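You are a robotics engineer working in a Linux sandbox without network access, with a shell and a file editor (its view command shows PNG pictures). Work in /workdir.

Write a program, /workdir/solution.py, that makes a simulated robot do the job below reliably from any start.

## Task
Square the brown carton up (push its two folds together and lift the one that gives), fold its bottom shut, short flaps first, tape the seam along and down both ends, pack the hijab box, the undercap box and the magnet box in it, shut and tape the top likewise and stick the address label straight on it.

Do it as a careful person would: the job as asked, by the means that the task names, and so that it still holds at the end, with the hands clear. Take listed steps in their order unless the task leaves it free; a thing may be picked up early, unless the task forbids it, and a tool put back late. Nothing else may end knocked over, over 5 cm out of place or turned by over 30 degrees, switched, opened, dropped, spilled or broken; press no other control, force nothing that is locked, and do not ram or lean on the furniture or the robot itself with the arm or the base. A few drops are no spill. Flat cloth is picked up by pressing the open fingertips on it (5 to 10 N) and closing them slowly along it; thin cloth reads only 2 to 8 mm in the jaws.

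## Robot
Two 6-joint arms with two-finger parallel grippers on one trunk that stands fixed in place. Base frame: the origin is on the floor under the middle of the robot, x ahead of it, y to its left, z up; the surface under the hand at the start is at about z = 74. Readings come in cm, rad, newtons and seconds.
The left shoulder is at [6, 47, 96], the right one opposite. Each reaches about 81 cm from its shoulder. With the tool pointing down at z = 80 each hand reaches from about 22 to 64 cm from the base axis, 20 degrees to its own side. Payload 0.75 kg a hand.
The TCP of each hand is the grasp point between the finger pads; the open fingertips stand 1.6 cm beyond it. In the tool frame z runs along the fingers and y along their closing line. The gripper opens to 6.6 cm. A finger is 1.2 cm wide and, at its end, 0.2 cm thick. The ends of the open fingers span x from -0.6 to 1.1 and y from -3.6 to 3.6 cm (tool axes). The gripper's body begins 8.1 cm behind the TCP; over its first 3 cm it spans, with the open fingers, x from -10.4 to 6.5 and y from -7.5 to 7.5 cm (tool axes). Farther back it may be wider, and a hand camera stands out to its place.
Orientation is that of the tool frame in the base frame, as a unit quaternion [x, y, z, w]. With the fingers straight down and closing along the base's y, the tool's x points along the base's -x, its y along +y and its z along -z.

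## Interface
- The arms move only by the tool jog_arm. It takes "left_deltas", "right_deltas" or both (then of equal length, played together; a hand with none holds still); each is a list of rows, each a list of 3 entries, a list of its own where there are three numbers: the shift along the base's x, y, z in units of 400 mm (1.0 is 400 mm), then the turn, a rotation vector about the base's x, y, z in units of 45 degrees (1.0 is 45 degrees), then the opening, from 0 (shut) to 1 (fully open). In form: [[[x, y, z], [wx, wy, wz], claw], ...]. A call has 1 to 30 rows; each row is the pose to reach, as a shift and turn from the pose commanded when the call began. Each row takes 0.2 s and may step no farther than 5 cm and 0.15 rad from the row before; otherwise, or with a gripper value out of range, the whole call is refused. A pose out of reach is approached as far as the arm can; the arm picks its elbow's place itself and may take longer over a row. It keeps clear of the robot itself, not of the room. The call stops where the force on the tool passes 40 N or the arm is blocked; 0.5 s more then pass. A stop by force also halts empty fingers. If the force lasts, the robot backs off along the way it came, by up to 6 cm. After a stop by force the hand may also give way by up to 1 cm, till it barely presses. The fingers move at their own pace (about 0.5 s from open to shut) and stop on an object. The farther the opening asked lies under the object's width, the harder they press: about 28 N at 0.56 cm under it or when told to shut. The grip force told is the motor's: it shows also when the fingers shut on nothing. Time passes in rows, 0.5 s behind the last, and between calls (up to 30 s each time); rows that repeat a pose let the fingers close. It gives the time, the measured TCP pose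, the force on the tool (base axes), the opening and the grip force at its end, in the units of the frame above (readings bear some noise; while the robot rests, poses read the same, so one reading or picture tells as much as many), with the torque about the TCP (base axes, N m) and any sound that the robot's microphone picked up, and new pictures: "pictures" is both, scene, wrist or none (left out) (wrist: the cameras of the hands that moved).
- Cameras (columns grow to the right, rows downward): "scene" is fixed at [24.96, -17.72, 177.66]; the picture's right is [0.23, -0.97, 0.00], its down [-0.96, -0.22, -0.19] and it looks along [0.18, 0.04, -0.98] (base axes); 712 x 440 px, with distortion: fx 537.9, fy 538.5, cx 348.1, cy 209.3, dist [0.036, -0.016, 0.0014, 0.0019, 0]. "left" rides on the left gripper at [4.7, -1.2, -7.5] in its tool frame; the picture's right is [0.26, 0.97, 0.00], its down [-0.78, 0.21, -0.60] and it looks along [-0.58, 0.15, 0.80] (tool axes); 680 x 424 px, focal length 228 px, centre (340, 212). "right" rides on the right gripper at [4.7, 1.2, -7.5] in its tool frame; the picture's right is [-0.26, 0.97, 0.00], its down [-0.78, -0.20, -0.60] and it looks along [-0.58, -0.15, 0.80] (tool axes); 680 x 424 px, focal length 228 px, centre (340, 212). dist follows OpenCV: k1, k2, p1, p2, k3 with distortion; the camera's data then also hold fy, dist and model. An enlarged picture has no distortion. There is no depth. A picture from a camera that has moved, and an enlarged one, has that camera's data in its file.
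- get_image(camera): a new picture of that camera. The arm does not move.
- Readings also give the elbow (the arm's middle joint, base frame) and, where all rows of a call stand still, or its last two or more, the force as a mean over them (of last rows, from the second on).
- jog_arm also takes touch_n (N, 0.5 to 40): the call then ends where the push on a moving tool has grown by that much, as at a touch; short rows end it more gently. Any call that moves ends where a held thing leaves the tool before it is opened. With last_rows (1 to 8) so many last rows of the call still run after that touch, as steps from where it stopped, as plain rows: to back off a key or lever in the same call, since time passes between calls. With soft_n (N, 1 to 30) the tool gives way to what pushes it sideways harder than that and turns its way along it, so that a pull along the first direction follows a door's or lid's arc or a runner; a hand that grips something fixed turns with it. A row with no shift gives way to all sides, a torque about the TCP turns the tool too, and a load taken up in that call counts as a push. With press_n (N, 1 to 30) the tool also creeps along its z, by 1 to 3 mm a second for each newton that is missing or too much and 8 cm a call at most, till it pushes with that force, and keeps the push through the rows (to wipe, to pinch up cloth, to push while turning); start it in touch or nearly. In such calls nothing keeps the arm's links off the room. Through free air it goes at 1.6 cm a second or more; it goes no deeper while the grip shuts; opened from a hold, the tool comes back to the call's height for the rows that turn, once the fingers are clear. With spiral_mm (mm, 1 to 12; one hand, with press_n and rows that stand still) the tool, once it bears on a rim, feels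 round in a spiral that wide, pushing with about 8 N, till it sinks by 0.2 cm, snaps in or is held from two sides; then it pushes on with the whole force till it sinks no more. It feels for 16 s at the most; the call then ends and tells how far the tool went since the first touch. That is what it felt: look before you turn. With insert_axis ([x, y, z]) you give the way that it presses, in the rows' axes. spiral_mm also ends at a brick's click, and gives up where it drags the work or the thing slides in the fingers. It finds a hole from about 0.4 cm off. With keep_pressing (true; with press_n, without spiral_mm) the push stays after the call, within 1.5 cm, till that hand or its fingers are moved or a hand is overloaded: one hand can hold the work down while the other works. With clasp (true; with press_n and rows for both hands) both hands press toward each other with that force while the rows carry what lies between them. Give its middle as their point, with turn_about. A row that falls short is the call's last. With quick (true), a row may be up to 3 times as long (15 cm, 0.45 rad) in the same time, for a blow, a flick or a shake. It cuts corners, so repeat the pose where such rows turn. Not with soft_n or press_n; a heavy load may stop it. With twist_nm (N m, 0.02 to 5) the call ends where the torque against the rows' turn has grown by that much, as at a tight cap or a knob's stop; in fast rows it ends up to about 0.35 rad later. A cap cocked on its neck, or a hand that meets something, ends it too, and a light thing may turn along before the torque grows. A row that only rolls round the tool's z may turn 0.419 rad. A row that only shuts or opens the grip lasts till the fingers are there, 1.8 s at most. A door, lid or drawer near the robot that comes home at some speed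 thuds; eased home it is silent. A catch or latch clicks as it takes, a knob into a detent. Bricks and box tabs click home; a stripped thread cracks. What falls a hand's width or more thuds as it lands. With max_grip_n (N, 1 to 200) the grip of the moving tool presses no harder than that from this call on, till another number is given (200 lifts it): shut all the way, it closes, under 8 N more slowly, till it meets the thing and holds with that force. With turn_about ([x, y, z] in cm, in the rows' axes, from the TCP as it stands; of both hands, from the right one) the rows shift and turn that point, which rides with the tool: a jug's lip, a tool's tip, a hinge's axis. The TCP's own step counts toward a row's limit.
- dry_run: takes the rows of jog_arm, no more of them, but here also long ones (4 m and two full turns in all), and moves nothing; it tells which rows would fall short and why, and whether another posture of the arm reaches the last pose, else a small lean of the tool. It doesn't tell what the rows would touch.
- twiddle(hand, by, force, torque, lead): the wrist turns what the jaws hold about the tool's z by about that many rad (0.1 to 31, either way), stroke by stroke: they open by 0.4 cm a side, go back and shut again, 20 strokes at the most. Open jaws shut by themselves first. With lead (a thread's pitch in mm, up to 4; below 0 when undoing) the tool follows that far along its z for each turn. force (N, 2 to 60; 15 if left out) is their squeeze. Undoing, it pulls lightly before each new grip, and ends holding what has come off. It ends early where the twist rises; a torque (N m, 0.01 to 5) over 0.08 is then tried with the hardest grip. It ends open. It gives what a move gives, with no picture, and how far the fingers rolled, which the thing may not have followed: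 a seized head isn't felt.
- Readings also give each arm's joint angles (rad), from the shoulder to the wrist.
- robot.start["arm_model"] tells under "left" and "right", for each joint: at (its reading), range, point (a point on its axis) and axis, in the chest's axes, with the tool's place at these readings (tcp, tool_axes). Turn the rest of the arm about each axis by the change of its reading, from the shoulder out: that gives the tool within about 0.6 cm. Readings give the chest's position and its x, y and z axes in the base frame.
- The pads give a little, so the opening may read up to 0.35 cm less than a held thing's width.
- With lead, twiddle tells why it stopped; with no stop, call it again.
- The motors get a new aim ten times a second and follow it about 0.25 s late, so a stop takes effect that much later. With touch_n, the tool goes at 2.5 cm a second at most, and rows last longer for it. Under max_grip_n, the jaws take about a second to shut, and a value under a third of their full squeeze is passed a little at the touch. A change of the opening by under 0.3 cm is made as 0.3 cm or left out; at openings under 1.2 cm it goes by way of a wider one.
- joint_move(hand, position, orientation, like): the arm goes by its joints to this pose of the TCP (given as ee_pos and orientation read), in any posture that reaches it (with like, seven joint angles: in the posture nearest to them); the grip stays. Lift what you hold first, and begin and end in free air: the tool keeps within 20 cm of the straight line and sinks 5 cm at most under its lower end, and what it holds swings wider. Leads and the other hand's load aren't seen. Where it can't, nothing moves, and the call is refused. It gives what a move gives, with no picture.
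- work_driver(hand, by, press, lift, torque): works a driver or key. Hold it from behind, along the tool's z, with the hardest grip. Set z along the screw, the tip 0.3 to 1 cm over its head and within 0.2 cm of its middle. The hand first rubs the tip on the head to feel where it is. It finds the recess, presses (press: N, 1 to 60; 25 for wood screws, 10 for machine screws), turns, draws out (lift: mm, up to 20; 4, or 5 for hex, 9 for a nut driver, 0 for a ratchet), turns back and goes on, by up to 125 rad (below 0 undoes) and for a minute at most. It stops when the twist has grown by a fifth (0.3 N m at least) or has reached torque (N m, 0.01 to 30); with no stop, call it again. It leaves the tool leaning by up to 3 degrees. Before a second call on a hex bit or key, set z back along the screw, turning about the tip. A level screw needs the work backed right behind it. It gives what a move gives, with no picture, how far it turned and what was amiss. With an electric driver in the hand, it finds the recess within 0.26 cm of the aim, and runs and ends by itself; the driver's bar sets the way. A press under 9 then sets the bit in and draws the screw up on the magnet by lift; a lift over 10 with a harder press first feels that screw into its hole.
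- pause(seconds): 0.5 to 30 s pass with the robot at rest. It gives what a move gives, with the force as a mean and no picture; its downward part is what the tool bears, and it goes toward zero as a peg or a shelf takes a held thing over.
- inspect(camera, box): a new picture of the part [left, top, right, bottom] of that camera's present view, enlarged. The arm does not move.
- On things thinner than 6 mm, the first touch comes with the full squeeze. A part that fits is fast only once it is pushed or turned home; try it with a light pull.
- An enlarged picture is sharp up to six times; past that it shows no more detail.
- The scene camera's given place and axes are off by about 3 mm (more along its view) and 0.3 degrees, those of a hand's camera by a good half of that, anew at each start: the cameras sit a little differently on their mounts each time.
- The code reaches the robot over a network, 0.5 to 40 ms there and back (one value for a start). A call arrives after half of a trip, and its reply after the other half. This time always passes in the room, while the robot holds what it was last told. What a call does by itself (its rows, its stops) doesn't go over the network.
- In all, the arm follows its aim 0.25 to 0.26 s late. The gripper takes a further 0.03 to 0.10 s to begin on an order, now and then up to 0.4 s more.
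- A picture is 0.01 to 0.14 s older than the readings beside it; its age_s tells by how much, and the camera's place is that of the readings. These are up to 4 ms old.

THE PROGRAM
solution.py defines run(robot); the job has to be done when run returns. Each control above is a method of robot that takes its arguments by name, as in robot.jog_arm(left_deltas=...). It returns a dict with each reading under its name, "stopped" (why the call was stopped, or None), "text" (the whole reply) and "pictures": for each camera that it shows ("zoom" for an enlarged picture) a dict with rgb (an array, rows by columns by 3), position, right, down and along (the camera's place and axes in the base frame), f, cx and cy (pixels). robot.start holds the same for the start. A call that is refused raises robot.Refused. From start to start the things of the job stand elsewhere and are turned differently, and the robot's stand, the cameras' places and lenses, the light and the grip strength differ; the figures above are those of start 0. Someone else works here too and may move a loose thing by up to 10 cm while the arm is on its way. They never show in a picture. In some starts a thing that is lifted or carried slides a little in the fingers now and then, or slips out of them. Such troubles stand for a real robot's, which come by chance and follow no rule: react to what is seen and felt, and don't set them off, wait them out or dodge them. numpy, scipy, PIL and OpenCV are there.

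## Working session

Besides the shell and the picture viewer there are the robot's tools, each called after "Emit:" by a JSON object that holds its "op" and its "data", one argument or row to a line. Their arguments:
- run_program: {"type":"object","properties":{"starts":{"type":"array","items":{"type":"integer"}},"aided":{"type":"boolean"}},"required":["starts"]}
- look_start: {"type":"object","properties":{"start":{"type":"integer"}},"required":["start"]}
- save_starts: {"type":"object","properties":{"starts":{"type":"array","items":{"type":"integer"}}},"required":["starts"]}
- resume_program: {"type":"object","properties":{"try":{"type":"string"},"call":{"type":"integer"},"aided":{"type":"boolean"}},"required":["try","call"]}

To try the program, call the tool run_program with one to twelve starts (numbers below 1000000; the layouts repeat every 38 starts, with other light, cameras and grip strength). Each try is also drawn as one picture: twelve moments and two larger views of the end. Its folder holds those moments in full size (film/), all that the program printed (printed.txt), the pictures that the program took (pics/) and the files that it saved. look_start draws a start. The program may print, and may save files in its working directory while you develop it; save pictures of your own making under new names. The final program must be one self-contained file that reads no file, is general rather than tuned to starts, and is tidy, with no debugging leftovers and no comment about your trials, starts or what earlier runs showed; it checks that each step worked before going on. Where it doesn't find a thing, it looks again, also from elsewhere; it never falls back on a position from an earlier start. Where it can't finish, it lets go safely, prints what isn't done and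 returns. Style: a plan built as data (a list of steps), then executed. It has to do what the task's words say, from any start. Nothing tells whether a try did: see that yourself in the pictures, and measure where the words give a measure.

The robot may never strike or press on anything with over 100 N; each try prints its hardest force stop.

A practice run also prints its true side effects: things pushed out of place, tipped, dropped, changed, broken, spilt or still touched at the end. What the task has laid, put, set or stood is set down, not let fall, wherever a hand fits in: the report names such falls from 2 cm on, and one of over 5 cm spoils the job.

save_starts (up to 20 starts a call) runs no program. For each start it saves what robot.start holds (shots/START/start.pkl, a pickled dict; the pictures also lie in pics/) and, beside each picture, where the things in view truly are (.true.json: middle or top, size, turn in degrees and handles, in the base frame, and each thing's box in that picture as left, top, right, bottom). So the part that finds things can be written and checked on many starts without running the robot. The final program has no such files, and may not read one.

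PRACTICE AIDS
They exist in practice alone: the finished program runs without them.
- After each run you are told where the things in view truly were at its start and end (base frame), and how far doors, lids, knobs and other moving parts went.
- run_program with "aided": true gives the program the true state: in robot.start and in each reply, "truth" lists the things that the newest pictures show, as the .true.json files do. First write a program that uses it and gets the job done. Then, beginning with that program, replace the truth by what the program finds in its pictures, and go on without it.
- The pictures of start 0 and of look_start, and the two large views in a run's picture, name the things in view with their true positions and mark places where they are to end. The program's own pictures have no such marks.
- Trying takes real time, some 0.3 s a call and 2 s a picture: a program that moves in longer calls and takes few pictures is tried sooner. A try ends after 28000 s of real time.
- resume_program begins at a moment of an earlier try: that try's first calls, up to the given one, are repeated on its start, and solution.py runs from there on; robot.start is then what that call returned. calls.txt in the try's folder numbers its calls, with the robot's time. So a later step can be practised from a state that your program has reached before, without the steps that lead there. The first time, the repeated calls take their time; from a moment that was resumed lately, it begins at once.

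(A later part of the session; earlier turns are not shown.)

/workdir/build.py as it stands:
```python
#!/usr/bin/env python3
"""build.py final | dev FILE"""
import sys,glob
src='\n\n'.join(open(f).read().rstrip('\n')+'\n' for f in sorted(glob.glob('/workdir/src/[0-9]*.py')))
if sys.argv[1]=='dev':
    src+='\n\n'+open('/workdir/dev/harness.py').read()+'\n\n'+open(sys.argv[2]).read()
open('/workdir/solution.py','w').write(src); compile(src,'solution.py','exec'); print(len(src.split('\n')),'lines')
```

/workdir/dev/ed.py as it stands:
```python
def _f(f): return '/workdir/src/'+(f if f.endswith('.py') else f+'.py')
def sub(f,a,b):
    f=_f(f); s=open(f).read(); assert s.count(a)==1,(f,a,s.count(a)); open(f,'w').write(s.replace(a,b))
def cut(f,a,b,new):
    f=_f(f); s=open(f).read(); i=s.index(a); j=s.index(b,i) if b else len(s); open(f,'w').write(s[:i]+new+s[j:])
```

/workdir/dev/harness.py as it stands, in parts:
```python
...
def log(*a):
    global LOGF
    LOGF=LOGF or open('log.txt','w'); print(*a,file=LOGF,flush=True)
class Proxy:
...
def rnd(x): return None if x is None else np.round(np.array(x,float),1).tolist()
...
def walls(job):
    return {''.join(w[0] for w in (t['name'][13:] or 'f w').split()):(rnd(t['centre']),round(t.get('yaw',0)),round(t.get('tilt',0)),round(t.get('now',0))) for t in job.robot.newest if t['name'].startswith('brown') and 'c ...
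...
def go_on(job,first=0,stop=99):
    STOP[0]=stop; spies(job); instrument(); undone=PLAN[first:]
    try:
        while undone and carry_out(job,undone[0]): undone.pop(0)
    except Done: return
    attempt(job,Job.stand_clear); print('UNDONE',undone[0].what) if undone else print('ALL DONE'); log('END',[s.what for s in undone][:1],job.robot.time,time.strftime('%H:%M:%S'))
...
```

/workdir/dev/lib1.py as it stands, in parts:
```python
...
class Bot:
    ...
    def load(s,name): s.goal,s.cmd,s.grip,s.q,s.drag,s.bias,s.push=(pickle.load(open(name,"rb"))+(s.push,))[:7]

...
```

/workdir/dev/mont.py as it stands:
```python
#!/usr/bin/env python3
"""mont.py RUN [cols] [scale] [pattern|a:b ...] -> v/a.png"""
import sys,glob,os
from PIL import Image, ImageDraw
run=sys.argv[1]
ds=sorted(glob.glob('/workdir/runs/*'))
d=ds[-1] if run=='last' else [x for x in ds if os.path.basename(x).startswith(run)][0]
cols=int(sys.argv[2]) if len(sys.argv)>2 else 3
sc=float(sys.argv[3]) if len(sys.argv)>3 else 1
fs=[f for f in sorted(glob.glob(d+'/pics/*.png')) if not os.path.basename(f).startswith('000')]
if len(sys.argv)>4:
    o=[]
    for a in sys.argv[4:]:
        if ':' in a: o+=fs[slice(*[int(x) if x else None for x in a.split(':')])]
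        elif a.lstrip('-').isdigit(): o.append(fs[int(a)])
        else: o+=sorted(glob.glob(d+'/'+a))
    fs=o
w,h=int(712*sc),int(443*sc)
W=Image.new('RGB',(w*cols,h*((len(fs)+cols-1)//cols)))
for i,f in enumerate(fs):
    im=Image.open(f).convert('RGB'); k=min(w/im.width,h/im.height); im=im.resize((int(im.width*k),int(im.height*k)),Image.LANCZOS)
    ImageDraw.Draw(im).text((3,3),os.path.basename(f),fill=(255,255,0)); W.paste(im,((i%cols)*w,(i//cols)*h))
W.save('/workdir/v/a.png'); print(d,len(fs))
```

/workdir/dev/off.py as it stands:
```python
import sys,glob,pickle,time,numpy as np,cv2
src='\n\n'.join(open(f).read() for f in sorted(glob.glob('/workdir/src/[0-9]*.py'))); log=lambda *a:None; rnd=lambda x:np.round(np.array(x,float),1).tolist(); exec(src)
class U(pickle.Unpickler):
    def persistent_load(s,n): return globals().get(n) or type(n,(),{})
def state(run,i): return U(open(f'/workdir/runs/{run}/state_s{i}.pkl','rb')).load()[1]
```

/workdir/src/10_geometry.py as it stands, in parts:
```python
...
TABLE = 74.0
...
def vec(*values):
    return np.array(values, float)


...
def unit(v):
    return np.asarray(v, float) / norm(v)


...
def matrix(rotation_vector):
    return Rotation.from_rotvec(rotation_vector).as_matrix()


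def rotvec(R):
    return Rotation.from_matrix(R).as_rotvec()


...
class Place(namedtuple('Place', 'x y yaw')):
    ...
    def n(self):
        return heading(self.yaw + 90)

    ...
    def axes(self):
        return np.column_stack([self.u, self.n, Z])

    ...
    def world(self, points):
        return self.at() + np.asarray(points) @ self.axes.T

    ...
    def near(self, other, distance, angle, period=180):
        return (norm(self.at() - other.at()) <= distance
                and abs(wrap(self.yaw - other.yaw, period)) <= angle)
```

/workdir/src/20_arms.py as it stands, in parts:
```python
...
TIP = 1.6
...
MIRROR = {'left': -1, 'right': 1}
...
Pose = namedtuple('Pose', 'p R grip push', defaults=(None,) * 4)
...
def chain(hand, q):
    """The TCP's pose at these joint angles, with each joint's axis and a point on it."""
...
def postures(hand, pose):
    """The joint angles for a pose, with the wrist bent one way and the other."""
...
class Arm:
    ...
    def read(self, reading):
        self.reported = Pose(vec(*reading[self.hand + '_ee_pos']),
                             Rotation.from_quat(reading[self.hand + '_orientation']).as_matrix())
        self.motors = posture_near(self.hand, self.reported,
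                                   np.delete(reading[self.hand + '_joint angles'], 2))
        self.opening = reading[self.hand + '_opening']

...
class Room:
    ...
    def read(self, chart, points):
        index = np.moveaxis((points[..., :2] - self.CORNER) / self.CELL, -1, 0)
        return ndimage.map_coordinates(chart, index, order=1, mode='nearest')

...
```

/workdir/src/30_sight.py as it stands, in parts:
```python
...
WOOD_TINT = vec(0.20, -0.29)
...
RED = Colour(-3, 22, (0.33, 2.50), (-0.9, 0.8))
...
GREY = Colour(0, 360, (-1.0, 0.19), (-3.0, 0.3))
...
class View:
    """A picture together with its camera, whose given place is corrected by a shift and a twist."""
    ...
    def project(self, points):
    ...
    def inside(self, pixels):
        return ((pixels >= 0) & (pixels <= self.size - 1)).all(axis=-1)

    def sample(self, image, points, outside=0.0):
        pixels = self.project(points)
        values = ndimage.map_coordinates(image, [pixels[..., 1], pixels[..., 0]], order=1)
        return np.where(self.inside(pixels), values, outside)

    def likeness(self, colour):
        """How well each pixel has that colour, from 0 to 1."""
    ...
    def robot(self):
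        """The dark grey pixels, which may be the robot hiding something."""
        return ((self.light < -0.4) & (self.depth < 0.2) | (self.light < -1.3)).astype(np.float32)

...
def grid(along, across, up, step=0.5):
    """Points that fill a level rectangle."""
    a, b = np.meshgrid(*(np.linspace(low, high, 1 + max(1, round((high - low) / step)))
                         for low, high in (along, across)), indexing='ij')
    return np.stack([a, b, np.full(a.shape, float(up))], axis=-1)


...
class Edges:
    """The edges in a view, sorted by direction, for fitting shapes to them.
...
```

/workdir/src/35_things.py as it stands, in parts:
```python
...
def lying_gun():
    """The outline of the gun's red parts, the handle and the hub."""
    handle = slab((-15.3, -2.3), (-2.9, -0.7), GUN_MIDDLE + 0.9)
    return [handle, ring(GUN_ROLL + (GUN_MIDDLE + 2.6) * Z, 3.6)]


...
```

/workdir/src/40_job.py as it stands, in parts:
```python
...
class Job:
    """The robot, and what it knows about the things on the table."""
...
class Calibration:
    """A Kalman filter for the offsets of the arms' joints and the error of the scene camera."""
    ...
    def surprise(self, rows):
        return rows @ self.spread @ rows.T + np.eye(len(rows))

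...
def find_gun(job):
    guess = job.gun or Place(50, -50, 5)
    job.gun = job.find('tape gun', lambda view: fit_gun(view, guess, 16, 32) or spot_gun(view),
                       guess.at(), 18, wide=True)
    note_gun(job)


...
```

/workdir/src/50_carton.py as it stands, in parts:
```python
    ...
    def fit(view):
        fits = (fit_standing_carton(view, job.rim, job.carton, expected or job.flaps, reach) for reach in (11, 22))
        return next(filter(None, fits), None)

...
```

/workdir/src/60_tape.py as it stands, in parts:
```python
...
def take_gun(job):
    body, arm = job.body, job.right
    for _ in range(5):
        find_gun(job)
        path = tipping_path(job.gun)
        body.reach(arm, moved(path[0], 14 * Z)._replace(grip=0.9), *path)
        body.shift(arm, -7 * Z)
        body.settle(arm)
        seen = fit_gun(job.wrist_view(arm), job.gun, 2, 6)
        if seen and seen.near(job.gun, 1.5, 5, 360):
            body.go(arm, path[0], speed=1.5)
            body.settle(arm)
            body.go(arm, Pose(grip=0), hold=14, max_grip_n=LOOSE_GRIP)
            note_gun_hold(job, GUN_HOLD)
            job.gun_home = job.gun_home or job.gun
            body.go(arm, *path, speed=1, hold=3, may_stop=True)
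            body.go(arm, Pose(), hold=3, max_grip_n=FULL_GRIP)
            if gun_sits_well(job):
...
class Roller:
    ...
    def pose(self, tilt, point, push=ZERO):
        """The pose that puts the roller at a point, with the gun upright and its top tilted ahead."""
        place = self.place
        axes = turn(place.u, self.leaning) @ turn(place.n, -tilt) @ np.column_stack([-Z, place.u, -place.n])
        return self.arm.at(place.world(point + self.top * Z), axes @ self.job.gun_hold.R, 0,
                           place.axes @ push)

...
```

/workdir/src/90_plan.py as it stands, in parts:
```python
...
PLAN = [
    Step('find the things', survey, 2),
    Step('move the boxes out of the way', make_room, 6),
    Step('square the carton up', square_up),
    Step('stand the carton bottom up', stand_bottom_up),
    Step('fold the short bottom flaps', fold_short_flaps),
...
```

View /workdir/v/a.png

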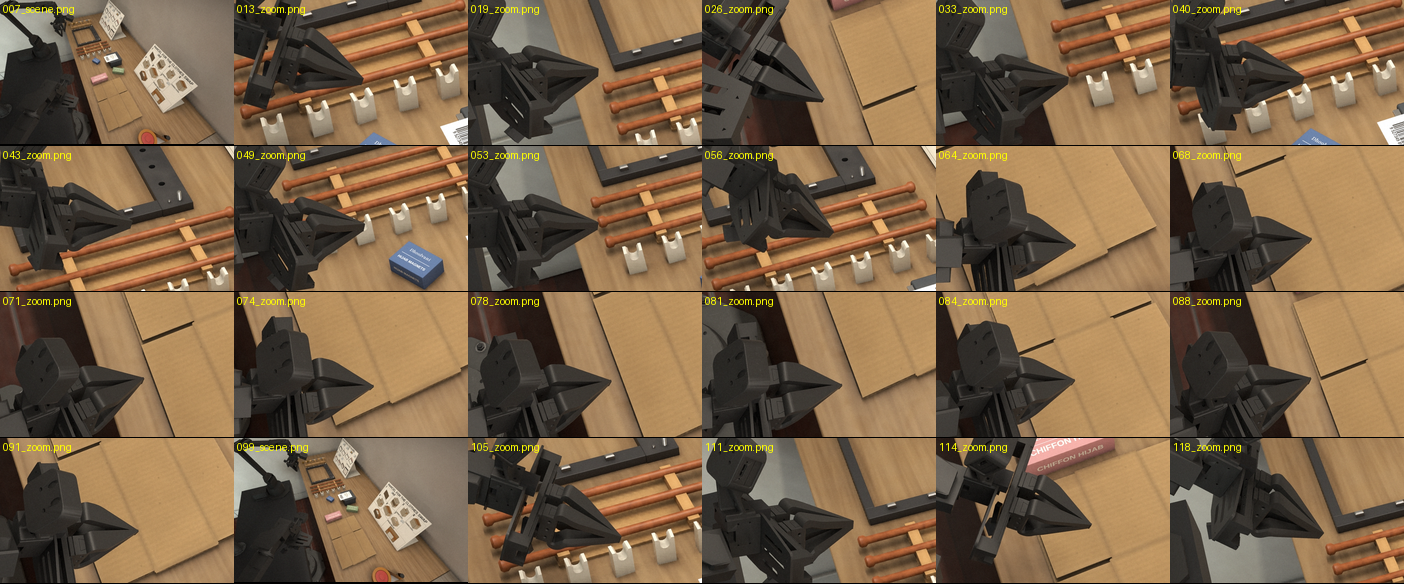

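```bash
cd /workdir; sed -n 1,135p src/30_sight.py; cat runs/188_start53/pics/064_zoom.json; sed -n 48,56p runs/188_start53/calls.txt | cut -c1-300; ls runs/188_start53/views | head; cat dev/full.py | head -5; ls dev/*.py | tr '\n' ' '
```

```text
# --------------------------------------------------------------------------------------------
# Pictures
# --------------------------------------------------------------------------------------------

# A tint is (log red/green, log blue/green). Pictures are balanced to give wood and card this one.
WOOD_TINT = vec(0.20, -0.29)

# Hue is the bearing of the tint, depth its length, and light the log brightness over the wood's.
# Pale colours burn out to white in a bright picture.
Colour = namedtuple('Colour', 'hue spread depth light pale', defaults=(False,))
WOOD = Colour(-55, 20, (0.17, 0.75), (-1.0, 0.5))
BARE_TABLE = Colour(-55, 17, (0.17, 0.56), (-0.75, 0.45))
PINK = Colour(0, 27, (0.11, 0.70), (-1.2, 1.0), pale=True)
GREEN = Colour(-118, 35, (0.09, 0.70), (-1.0, 0.8))
BLUE = Colour(122, 35, (0.15, 1.00), (-1.0, 0.8))
RED = Colour(-3, 22, (0.33, 2.50), (-0.9, 0.8))
DEEP_RED = Colour(-7, 18, (0.55, 2.50), (-2.4, 0.8))
GREY = Colour(0, 360, (-1.0, 0.19), (-3.0, 0.3))
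WHITE = Colour(0, 360, (-1.0, 0.16), (0.27, 2.0))

EDGE_BINS = 16


def between(values, low, high, soft):
    """1 well inside the range, 0 well outside it, and a ramp of that width at its ends."""
    return np.clip(np.minimum(values - low, high - values) / soft + 0.5, 0, 1)


class View:
    """A picture together with its camera, whose given place is corrected by a shift and a twist."""

    def __init__(self, picture, shift=ZERO, twist=ZERO, balance=None):
        self.eye = vec(*picture['position']) + shift
        self.axes = np.array([picture[axis] for axis in ('right', 'down', 'along')]) @ matrix(twist).T
        self.focal = vec(picture['f'], picture.get('fy') or picture['f'])
        self.centre = vec(picture['cx'], picture['cy'])
        self.lens = picture.get('dist')
        self.rgb = np.asarray(picture['rgb'])
        self.size = vec(*self.rgb.shape[1::-1])
        self.log = np.log(cv2.GaussianBlur(self.rgb.astype(np.float32), (0, 0), 0.8) + 4)
        tint = self.log[..., [0, 2]] - self.log[..., 1:2]
        light = self.log.mean(axis=2)
        self.balance = balance or self._wood(tint, light)
        tint = tint + (WOOD_TINT - self.balance[0]).astype(np.float32)
        self.hue = np.degrees(np.arctan2(tint[..., 1], tint[..., 0]))
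        self.depth = np.hypot(tint[..., 0], tint[..., 1])
        self.light = light - self.balance[1]

    @staticmethod
    def _wood(tint, light):
        wood = (np.abs(tint - WOOD_TINT).max(axis=2) < 0.17) & (light > 4.2)
        if wood.mean() < 0.03:
            return WOOD_TINT, 4.9
        return np.median(tint[wood], axis=0), float(np.median(light[wood]))

    def project(self, points):
        seen = (np.asarray(points) - self.eye) @ self.axes.T
        depth = np.maximum(seen[..., 2], 1e-3)
        x, y = seen[..., 0] / depth, seen[..., 1] / depth
        if self.lens is not None:
            k1, k2, p1, p2, k3 = self.lens
            r2 = np.minimum(x * x + y * y, 1.5)
            gain = 1 + r2 * (k1 + r2 * (k2 + r2 * k3))
            x, y = (x * gain + 2 * p1 * x * y + p2 * (r2 + 2 * x * x),
                    y * gain + 2 * p2 * x * y + p1 * (r2 + 2 * y * y))
        return np.stack([x, y], axis=-1) * self.focal + self.centre

    def scale(self, point):
        """Pixels to the cm at a point."""
        return self.focal[0] / max((point - self.eye) @ self.axes[2], 3.0)

    def inside(self, pixels):
        return ((pixels >= 0) & (pixels <= self.size - 1)).all(axis=-1)

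    def sample(self, image, points, outside=0.0):
        pixels = self.project(points)
        values = ndimage.map_coordinates(image, [pixels[..., 1], pixels[..., 0]], order=1)
        return np.where(self.inside(pixels), values, outside)

    def likeness(self, colour):
        """How well each pixel has that colour, from 0 to 1."""
        like = (between(wrap(self.hue - colour.hue), -colour.spread, colour.spread, 10)
                * between(self.depth, *colour.depth, 0.05)
                * between(self.light, *colour.light, 0.12))
        if colour.pale:
            red, green, blue = np.moveaxis(np.exp(self.log) - 4, 2, 0)
            burnt = between(red, 247, 300, 6) * between(blue - green, -22, 30, 8)
            like = np.maximum(like, burnt)
        return like.astype(np.float32)

    def robot(self):
        """The dark grey pixels, which may be the robot hiding something."""
        return ((self.light < -0.4) & (self.depth < 0.2) | (self.light < -1.3)).astype(np.float32)

    def share(self, colour, points):
        """The share of these points that show that colour, of those that can be seen.

        Also gives the share that can be seen.
        """
        seen = self.sample(self.robot(), points, outside=1.0) < 0.3
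        like = self.sample(self.likeness(colour), points) > 0.5
        return (like & seen).sum() / max(seen.sum(), 1), seen.mean()


def seen_on(points, hold, pose):
    """Where points of a held thing are, given the TCP's pose in its axes and in the base frame."""
    return pose.p + (points - hold.p) @ hold.R @ pose.R.T


def best_hold(hold, merit, slides, lifts, swings):
    """The hold of the most merit, and that merit, for a thing that may have moved between the fingers.

    The search begins on a grid of slides along the thing, lifts, and swings in degrees.
    """
    def changed(numbers):
        along, up, swing = numbers
        return Pose(hold.p + (along, 0, up), turn(Y, 10 * swing) @ hold.R)

    def cost(numbers):
        return -merit(changed(numbers))

    guesses = sorted(np.array(list(itertools.product(slides, lifts, swings))) / (1, 1, 10), key=cost)
    steps = np.vstack([ZERO, np.eye(3)]) * (slides[1] - slides[0]) / 2
    best = min((optimize.minimize(cost, guess, method='Nelder-Mead',
                                  options={'initial_simplex': guess + steps, 'xatol': 0.03, 'fatol': 1})
                for guess in guesses[:5]), key=lambda result: result.fun)
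    return changed(best.x), -best.fun


def same_hold(hold, other, slide, swing):
    return norm(hold.p - other.p) < slide and norm(rotvec(hold.R @ other.R.T)) < math.radians(swing)


def grid(along, across, up, step=0.5):
    """Points that fill a level rectangle."""
{"position": [31.6, -57.51, 163.48], "right": [0.9175, -0.3976, 0.0], "down": [-0.3042, -0.7019, -0.6441], "along": [0.2561, 0.5909, -0.765], "f": 2020.1, "cx": 226.3, "cy": -507.3, "age_s": 0.111}48 78.8 s joint_move
49 81.4 s jog_arm
50 82.2 s jog_arm
51 82.2 s inspect
52 83.4 s jog_arm
53 84.1 s jog_arm
54 84.2 s inspect
55 85.5 s jog_arm
56 86.2 s jog_arm
def run(robot):
    job=Job(Proxy(robot)); trace_roller(job,False); go_on(job)
dev/crop.py dev/ed.py dev/exp.py dev/fr.py dev/fr2.py dev/full.py dev/harness.py dev/kin.py dev/layouts.py dev/lib0.py dev/lib1.py dev/load.py dev/mont.py dev/off.py dev/r1.py dev/r10.py dev/r11.py dev/r12.py dev/r13.py dev/r14.py dev/r2.py dev/r3.py dev/r4.py dev/r5.py dev/r6.py dev/r7.py dev/r8.py dev/r9.py dev/st.py dev/st2.py dev/t1.py dev/t10.py dev/t11.py dev/t12.py dev/t13.py dev/t14.py dev/t15.py dev/t16.py dev/t17.py dev/t18.py dev/t19.py dev/t2.py dev/t20.py dev/t21.py dev/t22.py dev/t23.py dev/t24.py dev/t25.py dev/t26.py dev/t27.py dev/t28.py dev/t29.py dev/t3.py dev/t30.py dev/t31.py dev/t32.py dev/t4.py dev/t40.py dev/t41.py dev/t42.py dev/t43.py dev/t44.py dev/t45.py dev/t46.py dev/t47.py dev/t48.py dev/t49.py dev/t5.py dev/t50.py dev/t51.py dev/t52.py dev/t53.py dev/t54.py dev/t55.py dev/t56.py dev/t57.py dev/t58.py dev/t6.py dev/t60.py dev/t61.py dev/t62.py dev/t63.py dev/t64.py dev/t65.py dev/t66.py dev/t67.py dev/t68.py dev/t69.py dev/t7.py dev/t70.py dev/t71.py dev/t72.py dev/t73.py dev/t74.py dev/t75.py dev/t76.py dev/t77.py dev/t78.py dev/t79.py dev/t8.py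 dev/t80.py dev/t81.py dev/t82.py dev/t83.py dev/t84.py dev/t85.py dev/t86.py dev/t87.py dev/t88.py dev/t90.py dev/t91.py dev/t92.py dev/t93.py dev/t94.py dev/t95.py dev/t96.py dev/t97.py dev/tz.py dev/views.py dev/vis0.py dev/wz.py dev/wz2.py dev/x_flap.py dev/x_gun.py dev/x_open.py dev/x_pack.py dev/x_tape.py dev/x_work.py ls: cannot access 'runs/188_start53/views': No such file or directory
```

```bash
cd /workdir; cat > dev/r20.py <<'E'
def run(robot):
    import pickle
    job=Job(Proxy(robot))
    global fingertip_offset
    f=fingertip_offset; n=[0]
    def g(view,pose):
        o=f(view,pose); n[0]+=1
        log('off',None if o is None else rnd(o),rnd(pose.p),rnd(pose.R[:,2]))
        pickle.dump((view.__dict__,tuple(pose)),open(f'tip{n[0]}.pkl','wb'))
        return o
    fingertip_offset=g
    u=Calibration.update
    def up(s,rows,error):
        w=np.linalg.inv(s.surprise(rows)); log('   chi',round(float(error@w@error),1)); return u(s,rows,error)
    Calibration.update=up
    PLAN[0]=PLAN[0]._replace(tries=1)
    go_on(job,0,1)
E
python build.py dev dev/r20.py
```

```text
3178 lines
```

Emit:
{"op": "run_program", "data": {
  "starts": [53],
  "aided": true
}}

```text
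start 53: the program ran to its end; ended at 109 s after 80 calls; force stops 0; side effects: none; picture: runs/189_start53/film.png
truly, at the start (base frame, cm): hijab box middle [44.4, 4.9, 75.9], turned 1.0 degrees; brown carton inside top [44.5, -10.5, 81.8], turned -90.0 degrees; undercap box middle [62.8, 6.3, 75.7], turned 146.0 degrees; magnet box middle [48.5, 26.1, 75.3], turned -59.0 degrees; address label middle [61.0, 19.0, 81.5], turned -90.0 degrees; brown carton front bottom flap middle [40.1, -10.5, 74.2], turned to 0.0 degrees (shut 90.0, open 0.0); brown carton left bottom flap middle [40.5, -7.0, 74.8], turned to 0.0 degrees (shut 90.0, open 0.0); brown carton back bottom flap middle [40.1, -25.5, 75.1], turned to 0.0 degrees (shut 90.0, open 0.0); brown carton left wall middle [49.0, -7.0, 74.8], turned to 2.0 degrees (shut 90.0, open 0.0); brown carton back wall middle [49.0, -25.5, 75.1], turned to 178.0 degrees (shut 90.0, open 0.0); brown carton left top flap middle [57.5, -7.0, 74.8], turned to 0.0 degrees (shut 90.0, open 0.0); brown carton front top flap middle [57.9, -10.5, 74.2], turned to 0.0 degrees (shut 90.0, open 0.0); rack frame middle [50.5, 72.0, 75.5], turned -90.0 degrees; brown carton back top flap middle [57.9, -25.5, 75.1], turned to 0.0 degrees (shut 90.0, open 0.0); rung middle [51.5, 50.3, 75.9], turned 0.0 degrees; rung middle [51.5, 45.5, 75.9], turned 0.0 degrees
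truly, at the end (base frame, cm): hijab box middle [44.4, 4.9, 75.9], turned 1.0 degrees; brown carton inside top [44.5, -10.5, 81.8], turned -90.0 degrees; undercap box middle [62.8, 6.3, 75.7], turned 146.0 degrees; magnet box middle [48.5, 26.1, 75.3], turned -59.0 degrees; address label middle [61.0, 19.0, 81.5], turned -90.0 degrees; rung bracket middle [37.5, 35.5, 76.1], turned -94.0 degrees; rung bracket middle [43.3, 35.5, 76.1], turned -90.0 degrees; rung bracket middle [49.1, 35.5, 76.1], turned -86.0 degrees; brown carton back bottom flap middle [40.1, -25.5, 75.1], turned to 0.0 degrees (shut 90.0, open 0.0); brown carton right bottom flap middle [40.5, -29.0, 74.4], turned to -0.0 degrees (shut 90.0, open 0.0); rung middle [51.5, 40.7, 75.9], turned 0.0 degrees; rung middle [51.5, 45.5, 75.9], turned 0.0 degrees; rung rest middle [51.5, 45.5, 75.0], turned -90.0 degrees; rung bracket middle [54.9, 35.5, 76.1], turned -94.0 degrees; rung middle [51.5, 50.3, 75.9], turned 0.0 degrees; brown carton front bottom flap middle [40.1, -10.5, 74.2], turned to 0.0 degrees (shut 90.0, open 0.0)
truly, parts that move: brown carton front bottom flap turns from 90 (shut) to 0 (open) degrees: 0 at the start, 0 to 0 on the way, 0 at the end; brown carton left bottom flap turns from 90 (shut) to 0 (open) degrees: 0 at the start, 0 to 0 on the way, 0 at the end; brown carton back bottom flap turns from 90 (shut) to 0 (open) degrees: 0 at the start, 0 to 0 on the way, 0 at the end; brown carton left wall turns from 90 (shut) to 0 (open) degrees: 2 at the start, 2 to 2 on the way, 2 at the end; brown carton back wall turns from 90 (shut) to 0 (open) degrees: 178 at the start, 178 to 178 on the way, 178 at the end; brown carton left top flap turns from 90 (shut) to 0 (open)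 degrees: 0 at the start, 0 to 0 on the way, 0 at the end; brown carton front top flap turns from 90 (shut) to 0 (open) degrees: 0 at the start, 0 to 0 on the way, 0 at the end; brown carton back top flap turns from 90 (shut) to 0 (open) degrees: 0 at the start, 0 to 0 on the way, 0 at the end
Trying to find the things: the scene camera does not show the right fingertips.
UNDONE find the things
```

```bash
cd /workdir; cat runs/189_start53/log.txt | cut -c1-150; ./lg 188_start62 200 | sed -n '/>> 0/,/>> 1/p'; cat runs/188_start62/calls.txt | sed -n 290,310p; ls runs/188_start62/pics | grep png | tail -50 | head -12
```

```text
== saved s0 call 0 t=0
>> 0 find the things call 0 t=0 16:45:08
   chi 0.0
   chi 0.0
   chi 0.0
   chi 0.0
off [-1.9, 2.3, 2.1] [46.6, 25.6, 90.2] [0.8, -0.4, -0.4]
   chi 16.0
off None [32.5, 24.5, 99.3] [0.9, 0.3, -0.4]
off [-1.7, -0.5, -0.3] [32.8, -16.0, 90.0] [0.7, -0.6, -0.4]
   chi 7.2
off None [32.6, 24.6, 90.4] [0.9, 0.3, -0.4]
off [-3.7, 1.0, 0.4] [46.4, 25.2, 90.3] [0.9, -0.0, -0.4]
   chi 193.1
off [-3.7, 1.3, 0.8] [46.5, 25.0, 99.5] [0.9, -0.0, -0.4]
   chi 280.2
off None [39.4, 12.6, 99.0] [0.9, 0.2, -0.4]
off None [32.4, 18.8, 99.4] [0.9, 0.2, -0.4]
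off [-1.4, 2.3, 2.3] [46.8, 19.0, 99.4] [0.7, -0.1, -0.7]
   chi 129.0
off [-4.0, -1.2, -1.2] [46.4, -34.9, 89.8] [0.9, -0.2, -0.4]
   chi 76.8
off [-4.0, -2.0, -1.3] [39.4, -29.1, 90.5] [0.9, 0.0, -0.4]
   chi 94.0
off [-3.8, -2.7, -1.4] [32.4, -23.3, 90.5] [0.9, 0.3, -0.4]
   chi 113.7
off [-4.4, -1.7, -1.0] [39.5, -34.8, 90.7] [0.9, -0.1, -0.4]
   chi 96.3
off None [32.5, -29.4, 90.6] [0.9, 0.1, -0.4]
off None [32.5, -35.1, 90.6] [0.9, -0.0, -0.4]
off [-4.1, -1.2, -1.1] [39.6, -29.1, 99.6] [0.9, 0.0, -0.4]
   chi 94.7
off None [32.4, -23.7, 99.6] [0.9, 0.2, -0.4]
off [-4.5, -1.0, -1.0] [39.5, -34.9, 99.5] [0.9, -0.1, -0.4]
   chi 106.7
XX call 75 Trouble('the scene camera does not show the right fingertips') calibrate:1272 < survey:1350
END ['find the things'] 108.6 16:46:16
>> 0 find the things call 0 t=0
   flat [50.2 -20.6 -85.5] TRUE [50.6 -21.2 -86]
>> 1 move the boxes out of the way call 63 t=99
290 572.6 s jog_arm
291 574.3 s jog_arm
292 576.0 s jog_arm
293 579.6 s jog_arm
294 581.0 s joint_move
295 585.1 s jog_arm
296 585.1 s inspect
297 589.4 s jog_arm
298 589.4 s get_image
299 595.9 s jog_arm
300 596.8 s jog_arm
301 597.5 s jog_arm
302 597.5 s get_image
303 599.2 s jog_arm
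304 603.2 s jog_arm
305 603.2 s get_image
306 609.6 s jog_arm
307 610.5 s jog_arm
308 611.2 s jog_arm
309 611.2 s get_image
310 612.9 s jog_arm
273_scene.png
291_zoom.png
293_scene.png
309_zoom.png
310_zoom.png
314_scene.png
325_zoom.png
327_scene.png
331_right.png
334_scene.png
338_right.png
341_scene.png
```

```bash
cd /workdir; cat > dev/t100.py <<'E'
exec(open('/workdir/dev/off.py').read())
ims=[]
for i in (1,5,10,11,14,16):
    d,pose=pickle.load(open(f'/workdir/runs/189_start53/tip{i}.pkl','rb')); v=View.__new__(View); v.__dict__=d; pose=Pose(*pose)
    print(v.balance)
    g=np.maximum(v.robot(), v.likeness(GREY))
    im=v.rgb.copy(); m=(np.dstack([g]*3)*255).astype(np.uint8)
    p=v.project(pose.p+TIP*pose.R[:,2]); 
    for x in (im,m): cv2.circle(x,tuple(int(a) for a in p),5,(255,0,0),2)
    q=v.project(pose.p-1*pose.R[:,2]).astype(int); print(v.rgb[q[1],q[0]],v.depth[q[1],q[0]],v.light[q[1],q[0]])
    ims.append(np.vstack([im,m]))
cv2.imwrite('/workdir/v/a.png',cv2.resize(np.hstack(ims),None,fx=0.33,fy=0.33,interpolation=cv2.INTER_AREA)[...,::-1])
E
python dev/t100.py
```

```text
(array([ 0.1274786 , -0.15291452], dtype=float32), 4.787983417510986)
[46 41 37] 0.30590168 -0.9784725
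(array([ 0.1274786 , -0.15291452], dtype=float32), 4.787983417510986)
[33 32 29] 0.26542732 -1.2562299
(array([ 0.1274786 , -0.15291452], dtype=float32), 4.787983417510986)
[71 65 58] 0.3167008 -0.5838251
(array([ 0.1274786 , -0.15291452], dtype=float32), 4.787983417510986)
[176 135  89] 0.6277156 0.10164547
(array([ 0.1274786 , -0.15291452], dtype=float32), 4.787983417510986)
[34 21 16] 0.6277967 -1.4913042
(array([ 0.1274786 , -0.15291452], dtype=float32), 4.787983417510986)
[184 148 102] 0.5653228 0.16815567
```

View /workdir/v/a.png

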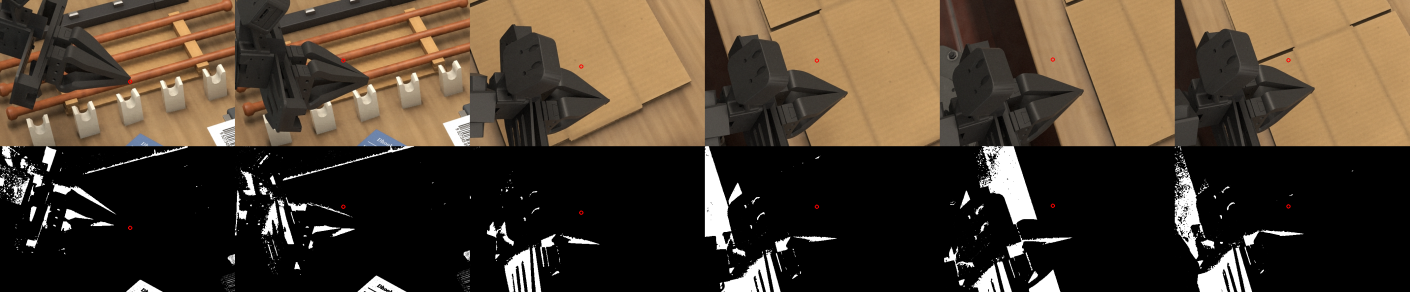

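```bash
cd /workdir; cat > dev/t101.py <<'E'
exec(open('/workdir/dev/off.py').read())
import json,os
from PIL import Image
def load(p):
    d=json.load(open(p[:-4]+'.json')); d['rgb']=np.array(Image.open(p).convert('RGB')); return d
def new(v,win=0.25):
    pts=grid((32,62),(-55,30),TABLE,1).reshape(-1,3)
    pts=pts[v.inside(v.project(pts))&((pts-v.eye)@v.axes[2]>1)]
    if len(pts)<30: return None,0
    lg=np.stack([v.sample(v.log[...,c],pts) for c in range(3)],-1)
    tint=lg[:,[0,2]]-lg[:,1:2]; light=lg.mean(1)
    w=(np.abs(tint-WOOD_TINT).max(1)<win)&(light>4.2)
    return (np.median(tint[w],0),np.median(light[w])),w.sum()
if __name__=='__main__':
  seen={}
  for p in glob.glob('/workdir/shots/*/pics/*scene.png')+glob.glob('/workdir/runs/1[5-9]?_start*/pics/000_scene.png'):
    k=p.split('/')[3].split('start')[-1]
    seen.setdefault(int(k),p)
  print(len(seen))
  D=[]
  for k,p in sorted(seen.items()):
    v=View(load(p)); b,n=new(v); d=np.r_[b[0]-v.balance[0],b[1]-v.balance[1]]; D.append(d)
    if np.abs(d[:2]).max()>0.04 or abs(d[2])>0.15: print(k,np.round(v.balance[0],2),round(v.balance[1],2),np.round(b[0],2),round(b[1],2),n,rnd(v.eye))
  print(np.round(np.median(D,0),3),np.round(np.std(D,0),3))
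E
python dev/t101.py
```

```text
84
53 [ 0.12 -0.15] 4.78 [ 0.24 -0.37] 4.79 1901 [31.6, -57.5, 163.5]
54 [ 0.21 -0.31] 4.72 [ 0.2 -0.3] 4.94 2222 [19.4, 1.0, 174.1]
59 [ 0.21 -0.3 ] 4.79 [ 0.21 -0.29] 4.96 1631 [21.9, 12.2, 174.2]
[-0.004  0.007  0.038] [0.014 0.026 0.044]
```

```bash
cd /workdir/dev; python - <<'E'
from ed import *
sub('30_sight','''    @staticmethod
    def _wood(tint, light):
        wood = (np.abs(tint - WOOD_TINT).max(axis=2) < 0.17) & (light > 4.2)
        if wood.mean() < 0.03:
''','''    def _wood(self, tint, light):
        """The tint and brightness of wood and card. What shows on the table tells them from the walls."""
        pixels = self.project(grid((32, 62), (-55, 30), TABLE, 1).reshape(-1, 3))
        table = np.zeros(light.shape, bool)
        table[tuple(pixels[self.inside(pixels)].astype(int).T[::-1])] = True
        table &= (np.abs(tint - WOOD_TINT).max(axis=2) < 0.25) & (light > 4.2)
        middle = np.median(tint[table], axis=0) if table.sum() > 50 else WOOD_TINT
        wood = (np.abs(tint - middle).max(axis=2) < 0.15) & (light > 4.2)
        if wood.mean() < 0.03:
''')
E
cd ..; cat > dev/t102.py <<'E'
exec(open('/workdir/dev/t101.py').read().split("if __name__")[0])
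def old(v):
    tint = v.log[..., [0, 2]] - v.log[..., 1:2]; light=v.log.mean(2)
    wood = (np.abs(tint - WOOD_TINT).max(axis=2) < 0.17) & (light > 4.2)
    if wood.mean() < 0.03: return WOOD_TINT, 4.9
    return np.median(tint[wood], axis=0), float(np.median(light[wood]))
for pat in ('scene','left','right'):
  D=[]
  ps=sorted(glob.glob(f'/workdir/runs/18[58]_start*/pics/*_{pat}.png'))
  for p in ps[::max(1,len(ps)//150)]:
    v=View(load(p)); b=old(v); d=np.r_[v.balance[0]-b[0],v.balance[1]-b[1]]; D.append(d)
    if np.abs(d[:2]).max()>0.05 or abs(d[2])>0.12: print(p[14:],np.round(b[0],2),round(b[1],2),'->',np.round(v.balance[0],2),round(v.balance[1],2))
  print(pat,len(D),np.round(np.median(D,0),3),np.round(np.std(D,0),3))
E
python dev/t102.py; python dev/mont.py 188_start62 3 0.66 pics/327_scene.png pics/331_right.png pics/338_right.png; sed -n '/^def lying_gun/,/^def fit_box/p;/^def fit_gun/,/^def spot_label/p' src/35_things.py | head -120
```

```text
scene 154 [ 0.    -0.001 -0.   ] [0.002 0.005 0.011]
185_start26/pics/569_left.png [ 0.13 -0.19] 5.15 -> [ 0.22 -0.33] 5.11
185_start26/pics/579_left.png [ 0.13 -0.17] 4.85 -> [ 0.06 -0.16] 4.92
185_start35/pics/451_left.png [ 0.23 -0.32] 4.91 -> [ 0.23 -0.34] 4.76
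185_start35/pics/460_left.png [ 0.19 -0.26] 4.91 -> [ 0.14 -0.17] 5.01
185_start35/pics/509_left.png [ 0.24 -0.36] 4.77 -> [ 0.26 -0.38] 4.63
188_start39/pics/493_left.png [ 0.2  -0.29] 4.58 -> [ 0.16 -0.21] 4.69
188_start50/pics/513_left.png [ 0.14 -0.25] 4.71 -> [ 0.09 -0.16] 4.84
188_start53/pics/000_left.png [ 0.22 -0.24] 4.91 -> [ 0.28 -0.37] 4.81
188_start54/pics/124_left.png [ 0.12 -0.2 ] 5.0 -> [ 0.1  -0.15] 5.04
188_start54/pics/521_left.png [ 0.15 -0.24] 4.6 -> [ 0.11 -0.14] 4.77
188_start54/pics/549_left.png [ 0.13 -0.23] 5.0 -> [ 0.01 -0.05] 5.2
188_start63/pics/098_left.png [ 0.19 -0.31] 4.89 -> [ 0.18 -0.26] 4.89
188_start63/pics/467_left.png [ 0.2  -0.26] 4.61 -> [ 0.09 -0.1 ] 4.78
188_start63/pics/516_left.png [ 0.21 -0.31] 4.58 -> [ 0.25 -0.37] 4.53
188_start68/pics/498_left.png [ 0.18 -0.18] 4.87 -> [ 0.37 -0.06] 4.89
188_start68/pics/520_left.png [ 0.25 -0.33] 4.68 -> [ 0.08 -0.13] 4.72
188_start68/pics/550_left.png [ 0.24 -0.3 ] 4.68 -> [ 0.3  -0.41] 4.53
left 161 [ 0. -0.  0.] [0.028 0.036 0.042]
185_start32/pics/325_right.png [ 0.29 -0.32] 4.84 -> [ 0.11 -0.08] 5.18
188_start68/pics/359_right.png [ 0.13 -0.15] 5.02 -> [ 0.27 -0.33] 4.96
188_start68/pics/665_right.png [ 0.13 -0.15] 5.05 -> [ 0.27 -0.33] 5.0
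right 184 [ 0.001 -0.001  0.   ] [0.019 0.027 0.029]
/workdir/runs/188_start62 3
def lying_gun():
    """The outline of the gun's red parts, the handle and the hub."""
    handle = slab((-15.3, -2.3), (-2.9, -0.7), GUN_MIDDLE + 0.9)
    return [handle, ring(GUN_ROLL + (GUN_MIDDLE + 2.6) * Z, 3.6)]


def label_face(up):
    length, width = LABEL_SIZE
    return [slab((-length / 2, length / 2), (-width / 2, width / 2), up)]


def blobs(view, colour, up, area, region=((20, 78), (-72, 55))):
    """The places of the largest patches of a colour at a height, of about that area or less."""
    points = grid(*region, TABLE + up)
    mask = ndimage.binary_closing(view.sample(view.likeness(colour), points) > 0.5, iterations=2)
    labels, count = ndimage.label(ndimage.binary_opening(mask, iterations=2))
    patches = [points[labels == index + 1][:, :2] for index in range(count)]
    patches = [p for p in patches if 0.25 * area < len(p) / 4 < 3.2 * area]
    return [Place(*p.mean(axis=0), bearing(np.linalg.eigh(np.cov(p.T))[1][:, 1]))
            for p in sorted(patches, key=len, reverse=True)[:4]]


def box_top(box, foot=0.0):
    length, width, height = box.size
    return grid((0.4 - length / 2, length / 2 - 0.4), (0.4 - width / 2, width / 2 - 0.4),
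                foot + height, 0.3)


def fit_box(view, box, guess, reach, swing, foot=0.0):
def fit_gun(view, guess, reach, swing):
    place, score = Edges(view, RED).fit(lying_gun(), guess, reach, swing)
    return place if score > 0.38 else None


def spot_gun(view):
    """The gun wherever it lies on the robot's right, and whichever way it is turned."""
    edges = Edges(view, RED)
    fits = [edges.fit(lying_gun(), patch, 11, 180)
            for patch in blobs(view, RED, 2 * GUN_MIDDLE, 40, ((22, 72), (-78, 5)))]
    place, score = max(fits, key=lambda fit: fit[1], default=(None, 0))
    return place._replace(yaw=wrap(place.yaw)) if score > 0.5 else None


def spot_label(view):
```

View /workdir/v/a.png

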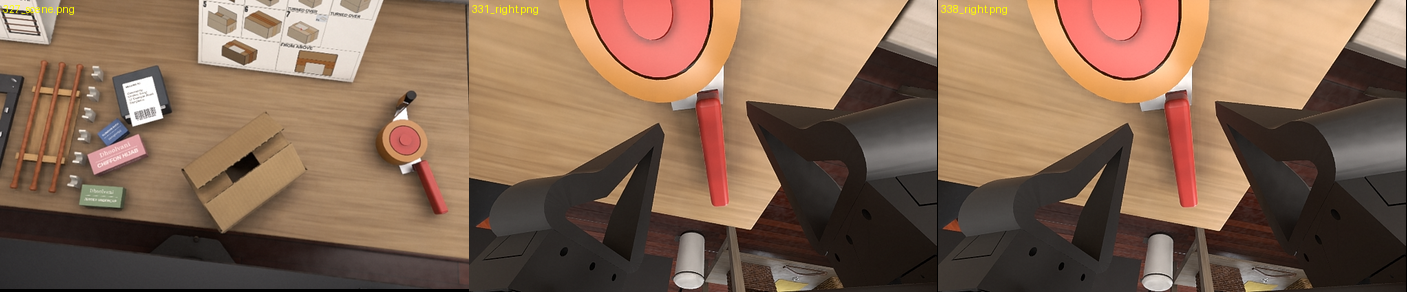

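```bash
cd /workdir/dev; python - <<'E'
from ed import *
sub('30_sight','''        table &= (np.abs(tint - WOOD_TINT).max(axis=2) < 0.25) & (light > 4.2)
        middle = np.median(tint[table], axis=0) if table.sum() > 50 else WOOD_TINT
        wood = (np.abs(tint - middle).max(axis=2) < 0.15) & (light > 4.2)
''','''        wood = (np.abs(tint - WOOD_TINT).max(axis=2) < 0.17) & (light > 4.2)
        if (wood & table).sum() > 300:
            wood &= np.abs(tint - np.median(tint[wood & table], axis=0)).max(axis=2) < 0.15
''')
E
cd ..; python dev/t102.py; cat > dev/t103.py <<'E'
exec(open('/workdir/dev/t101.py').read().split("if __name__")[0])
job=state('188_start62',6); arm=job.right
print(job.gun, np.degrees(arm.offsets).round(1))
def wrist(p,arm):
    d=load(p); side=MIRROR[arm.hand]
    right, along = unit((-0.26 * side, 0.97, 0)), unit((-0.58, -0.15 * side, 0.8))
    R=np.array([d['right'],d['down'],d['along']]).T@np.array([right,np.cross(along,right),along]); R=matrix(rotvec(R))
    rep=Pose(np.array(d['position'])-R@(4.7,1.2*side,-7.5),R)
    for q in postures(arm.hand,rep):
        pose=chain(arm.hand,q+arm.offsets)[0]
        twist,eye=pose.R@rep.R.T,vec(*d['position'])
        yield q,View(d,pose.p+twist@(eye-rep.p)-eye,rotvec(twist))
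v=View(load('/workdir/runs/188_start62/pics/327_scene.png'),*job.camera_error)
g=Edges(v,RED).fit(lying_gun(),job.gun,16,32); print(g)
for n in (331,338):
  for q,w in wrist(f'/workdir/runs/188_start62/pics/{n}_right.png',arm):
    print(q.round(2),Edges(w,RED).fit(lying_gun(),g[0],2,6),Edges(w,RED).fit(lying_gun(),g[0],5,15))
    im=w.rgb.copy()
    for f in lying_gun(): cv2.polylines(im,[w.project(g[0].world(f)).astype(np.int32)],True,(0,255,0),1)
    if q[4]>0: cv2.imwrite('/workdir/v/a.png',np.hstack([im,(np.dstack([w.likeness(RED)]*3)*255).astype(np.uint8)])[...,::-1])
E
python dev/t103.py | sed 's/np.float64//g'; grep -h "red tape gun" runs/188_start62/*.txt | head -2 | cut -c1-200
```

```text
scene 154 [ 0.    -0.001  0.   ] [0.002 0.005 0.011]
185_start35/pics/509_left.png [ 0.24 -0.36] 4.77 -> [ 0.26 -0.38] 4.64
188_start63/pics/516_left.png [ 0.21 -0.31] 4.58 -> [ 0.25 -0.37] 4.53
188_start68/pics/550_left.png [ 0.24 -0.3 ] 4.68 -> [ 0.29 -0.4 ] 4.6
left 161 [0. 0. 0.] [0.006 0.01  0.014]
right 184 [ 0.    -0.001  0.   ] [0.002 0.005 0.009]
Place(x=(47.77163636363637), y=(-55.93454545454546), yaw=(23.636849788612164)) [-1.1  0.  -0.4  2.7  1.9 -0. ]
(Place(x=(47.77163636363637), y=(-55.93454545454546), yaw=(23.979622781024112)), 0.802855908870697)
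[-0.32  0.36  1.9   0.07  0.77  2.3 ] (Place(x=(47.467636363636366), y=(-56.63854545454546), yaw=(17.846272455357095)), 0.6237634420394897) (Place(x=(47.467636363636366), y=(-56.63854545454546), yaw=(17.846272455357095)), 0.6237634420394897)
[-0.32  0.36  1.9  -3.07 -0.77 -0.84] (Place(x=(48.97163636363637), y=(-57.29454545454546), yaw=(18.08192888764031)), 0.5940762162208557) (Place(x=(48.97163636363637), y=(-57.29454545454546), yaw=(18.08192888764031)), 0.5940762162208557)
[-0.32  0.35  1.91  0.08  0.76  2.29] (Place(x=(47.467636363636366), y=(-56.63854545454546), yaw=(17.846272455357095)), 0.6256577372550964) (Place(x=(47.467636363636366), y=(-56.63854545454546), yaw=(17.846272455357095)), 0.6256577372550964)
[-0.32  0.35  1.91 -3.06 -0.76 -0.85] (Place(x=(48.97163636363637), y=(-57.29454545454546), yaw=(18.08192888764031)), 0.596242368221283) (Place(x=(48.97163636363637), y=(-57.29454545454546), yaw=(18.08192888764031)), 0.596242368221283)
```

View /workdir/v/a.png

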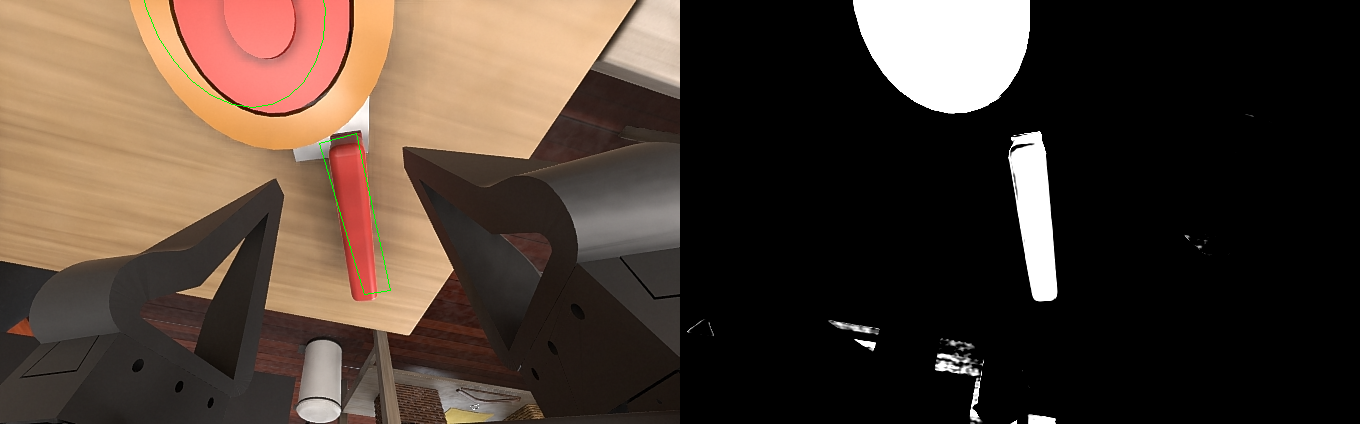

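```bash
cd /workdir/dev; python - <<'E'
from ed import *
sub('60_tape','''job.gun, 2, 6)
        if seen and seen.near(job.gun, 1.5, 5, 360):''','''job.gun, 2.5, 10)
        if seen and seen.near(job.gun, 1.5 + 0.15 * tried, 10, 360):''')
sub('60_tape','''    for _ in range(5):
        find_gun(job)
        path = tipping''','''    for tried in range(5):
        find_gun(job)
        path = tipping''')
E
cd ..; ./lg 188_start75 220 | sed -n '/>> 1 /,/>> 2 /p;/>> 8 /,/>> 9 /p'; ls runs/188_start75/pics | grep scene.png | tr '\n' ' ' | cut -c1-700
```

```text
>> 1 move the boxes out of the way call 68 t=107
   find_boxes h [40.9 -1.3 90.8] T ([40.3 -1.4 75.9] 91) u [33.2 12.5 152.9] T ([32.6 12.5 75.7] -27) m [52.8 20.2 176] T ([52.2 20.3 75.3] -4)
   nudge_box left tip [52.4 20.3 76.6] shift [-2 -3.5 0] press 6 end [50.8 16.7 176] z [1.8 -1 -9.8]
   find_boxes h [40.9 -1.3 90.8] T ([40.3 -1.4 75.9] 91) u [33.3 12.4 153] T ([32.6 12.5 75.7] -27) m [50.8 17 176.3] T ([50.1 17 75.3] -4)
   choose_parking [37 -4 -49] [41 -10 -73] u [0 -2.8] [50.5 38 90] m [0 0] [47.5 15 285] h [0 -4.6] [57.5 17 330]
   look_closely undercap box [33 12.6 153.6] exp [33.3 12.4 153] TRUE ([32.6 12.5 75.7] -27 0)
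   hold_now undercap box [-0.2 0 0.2] 20.1 0.65
   look_closely magnet box [50.6 17 176.3] exp [50.8 17 176.3] TRUE ([50.1 17 75.3] -4 0)
   hold_now magnet box [-0.1 0 0.1] -3.1 0.49
   look_closely hijab box [40.7 -1.4 -88.7] exp [40.9 -1.3 -89.2] TRUE ([40.3 -1.4 75.9] 91 0)
   hold_now hijab box [-0.3 0 0.3] 0.9 0.55
   find_boxes h [57.4 17.2 149.7] T ([56.7 17.2 75.9] 150) u [51.6 37.1 90] T ([50.3 36.6 78.2] -90) m [47.7 15 103.6] T ([47.1 15.1 75.3] 104)
>> 2 square the carton up call 152 t=239
>> 8 see that the boxes are out of the way call 370 t=711
   find_boxes h [57.4 17.1 149.8] T ([56.7 17.2 75.9] 150) u [51.6 37.1 90] T ([50.3 36.6 78.2] -90) m [47.7 15 102.9] T ([47.1 15.1 75.3] 104)
>> 9 turn the carton over call 379 t=722
000_scene.png 007_scene.png 068_scene.png 071_scene.png 073_scene.png 075_scene.png 077_scene.png 079_scene.png 082_scene.png 084_scene.png 086_scene.png 088_scene.png 100_scene.png 102_scene.png 104_scene.png 169_scene.png 172_scene.png 175_scene.png 177_scene.png 180_scene.png 185_scene.png 188_scene.png 193_scene.png 197_scene.png 232_scene.png 250_scene.png 268_scene.png 288_scene.png 313_scene.png 326_scene.png 340_scene.png 404_scene.png 406_scene.png 409_scene.png 412_scene.png 416_scene.png 428_scene.png 444_scene.png 458_scene.png 473_scene.png 486_scene.png 498_scene.png 513_scene.png 528_scene.png 543_scene.png 551_scene.png 
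```

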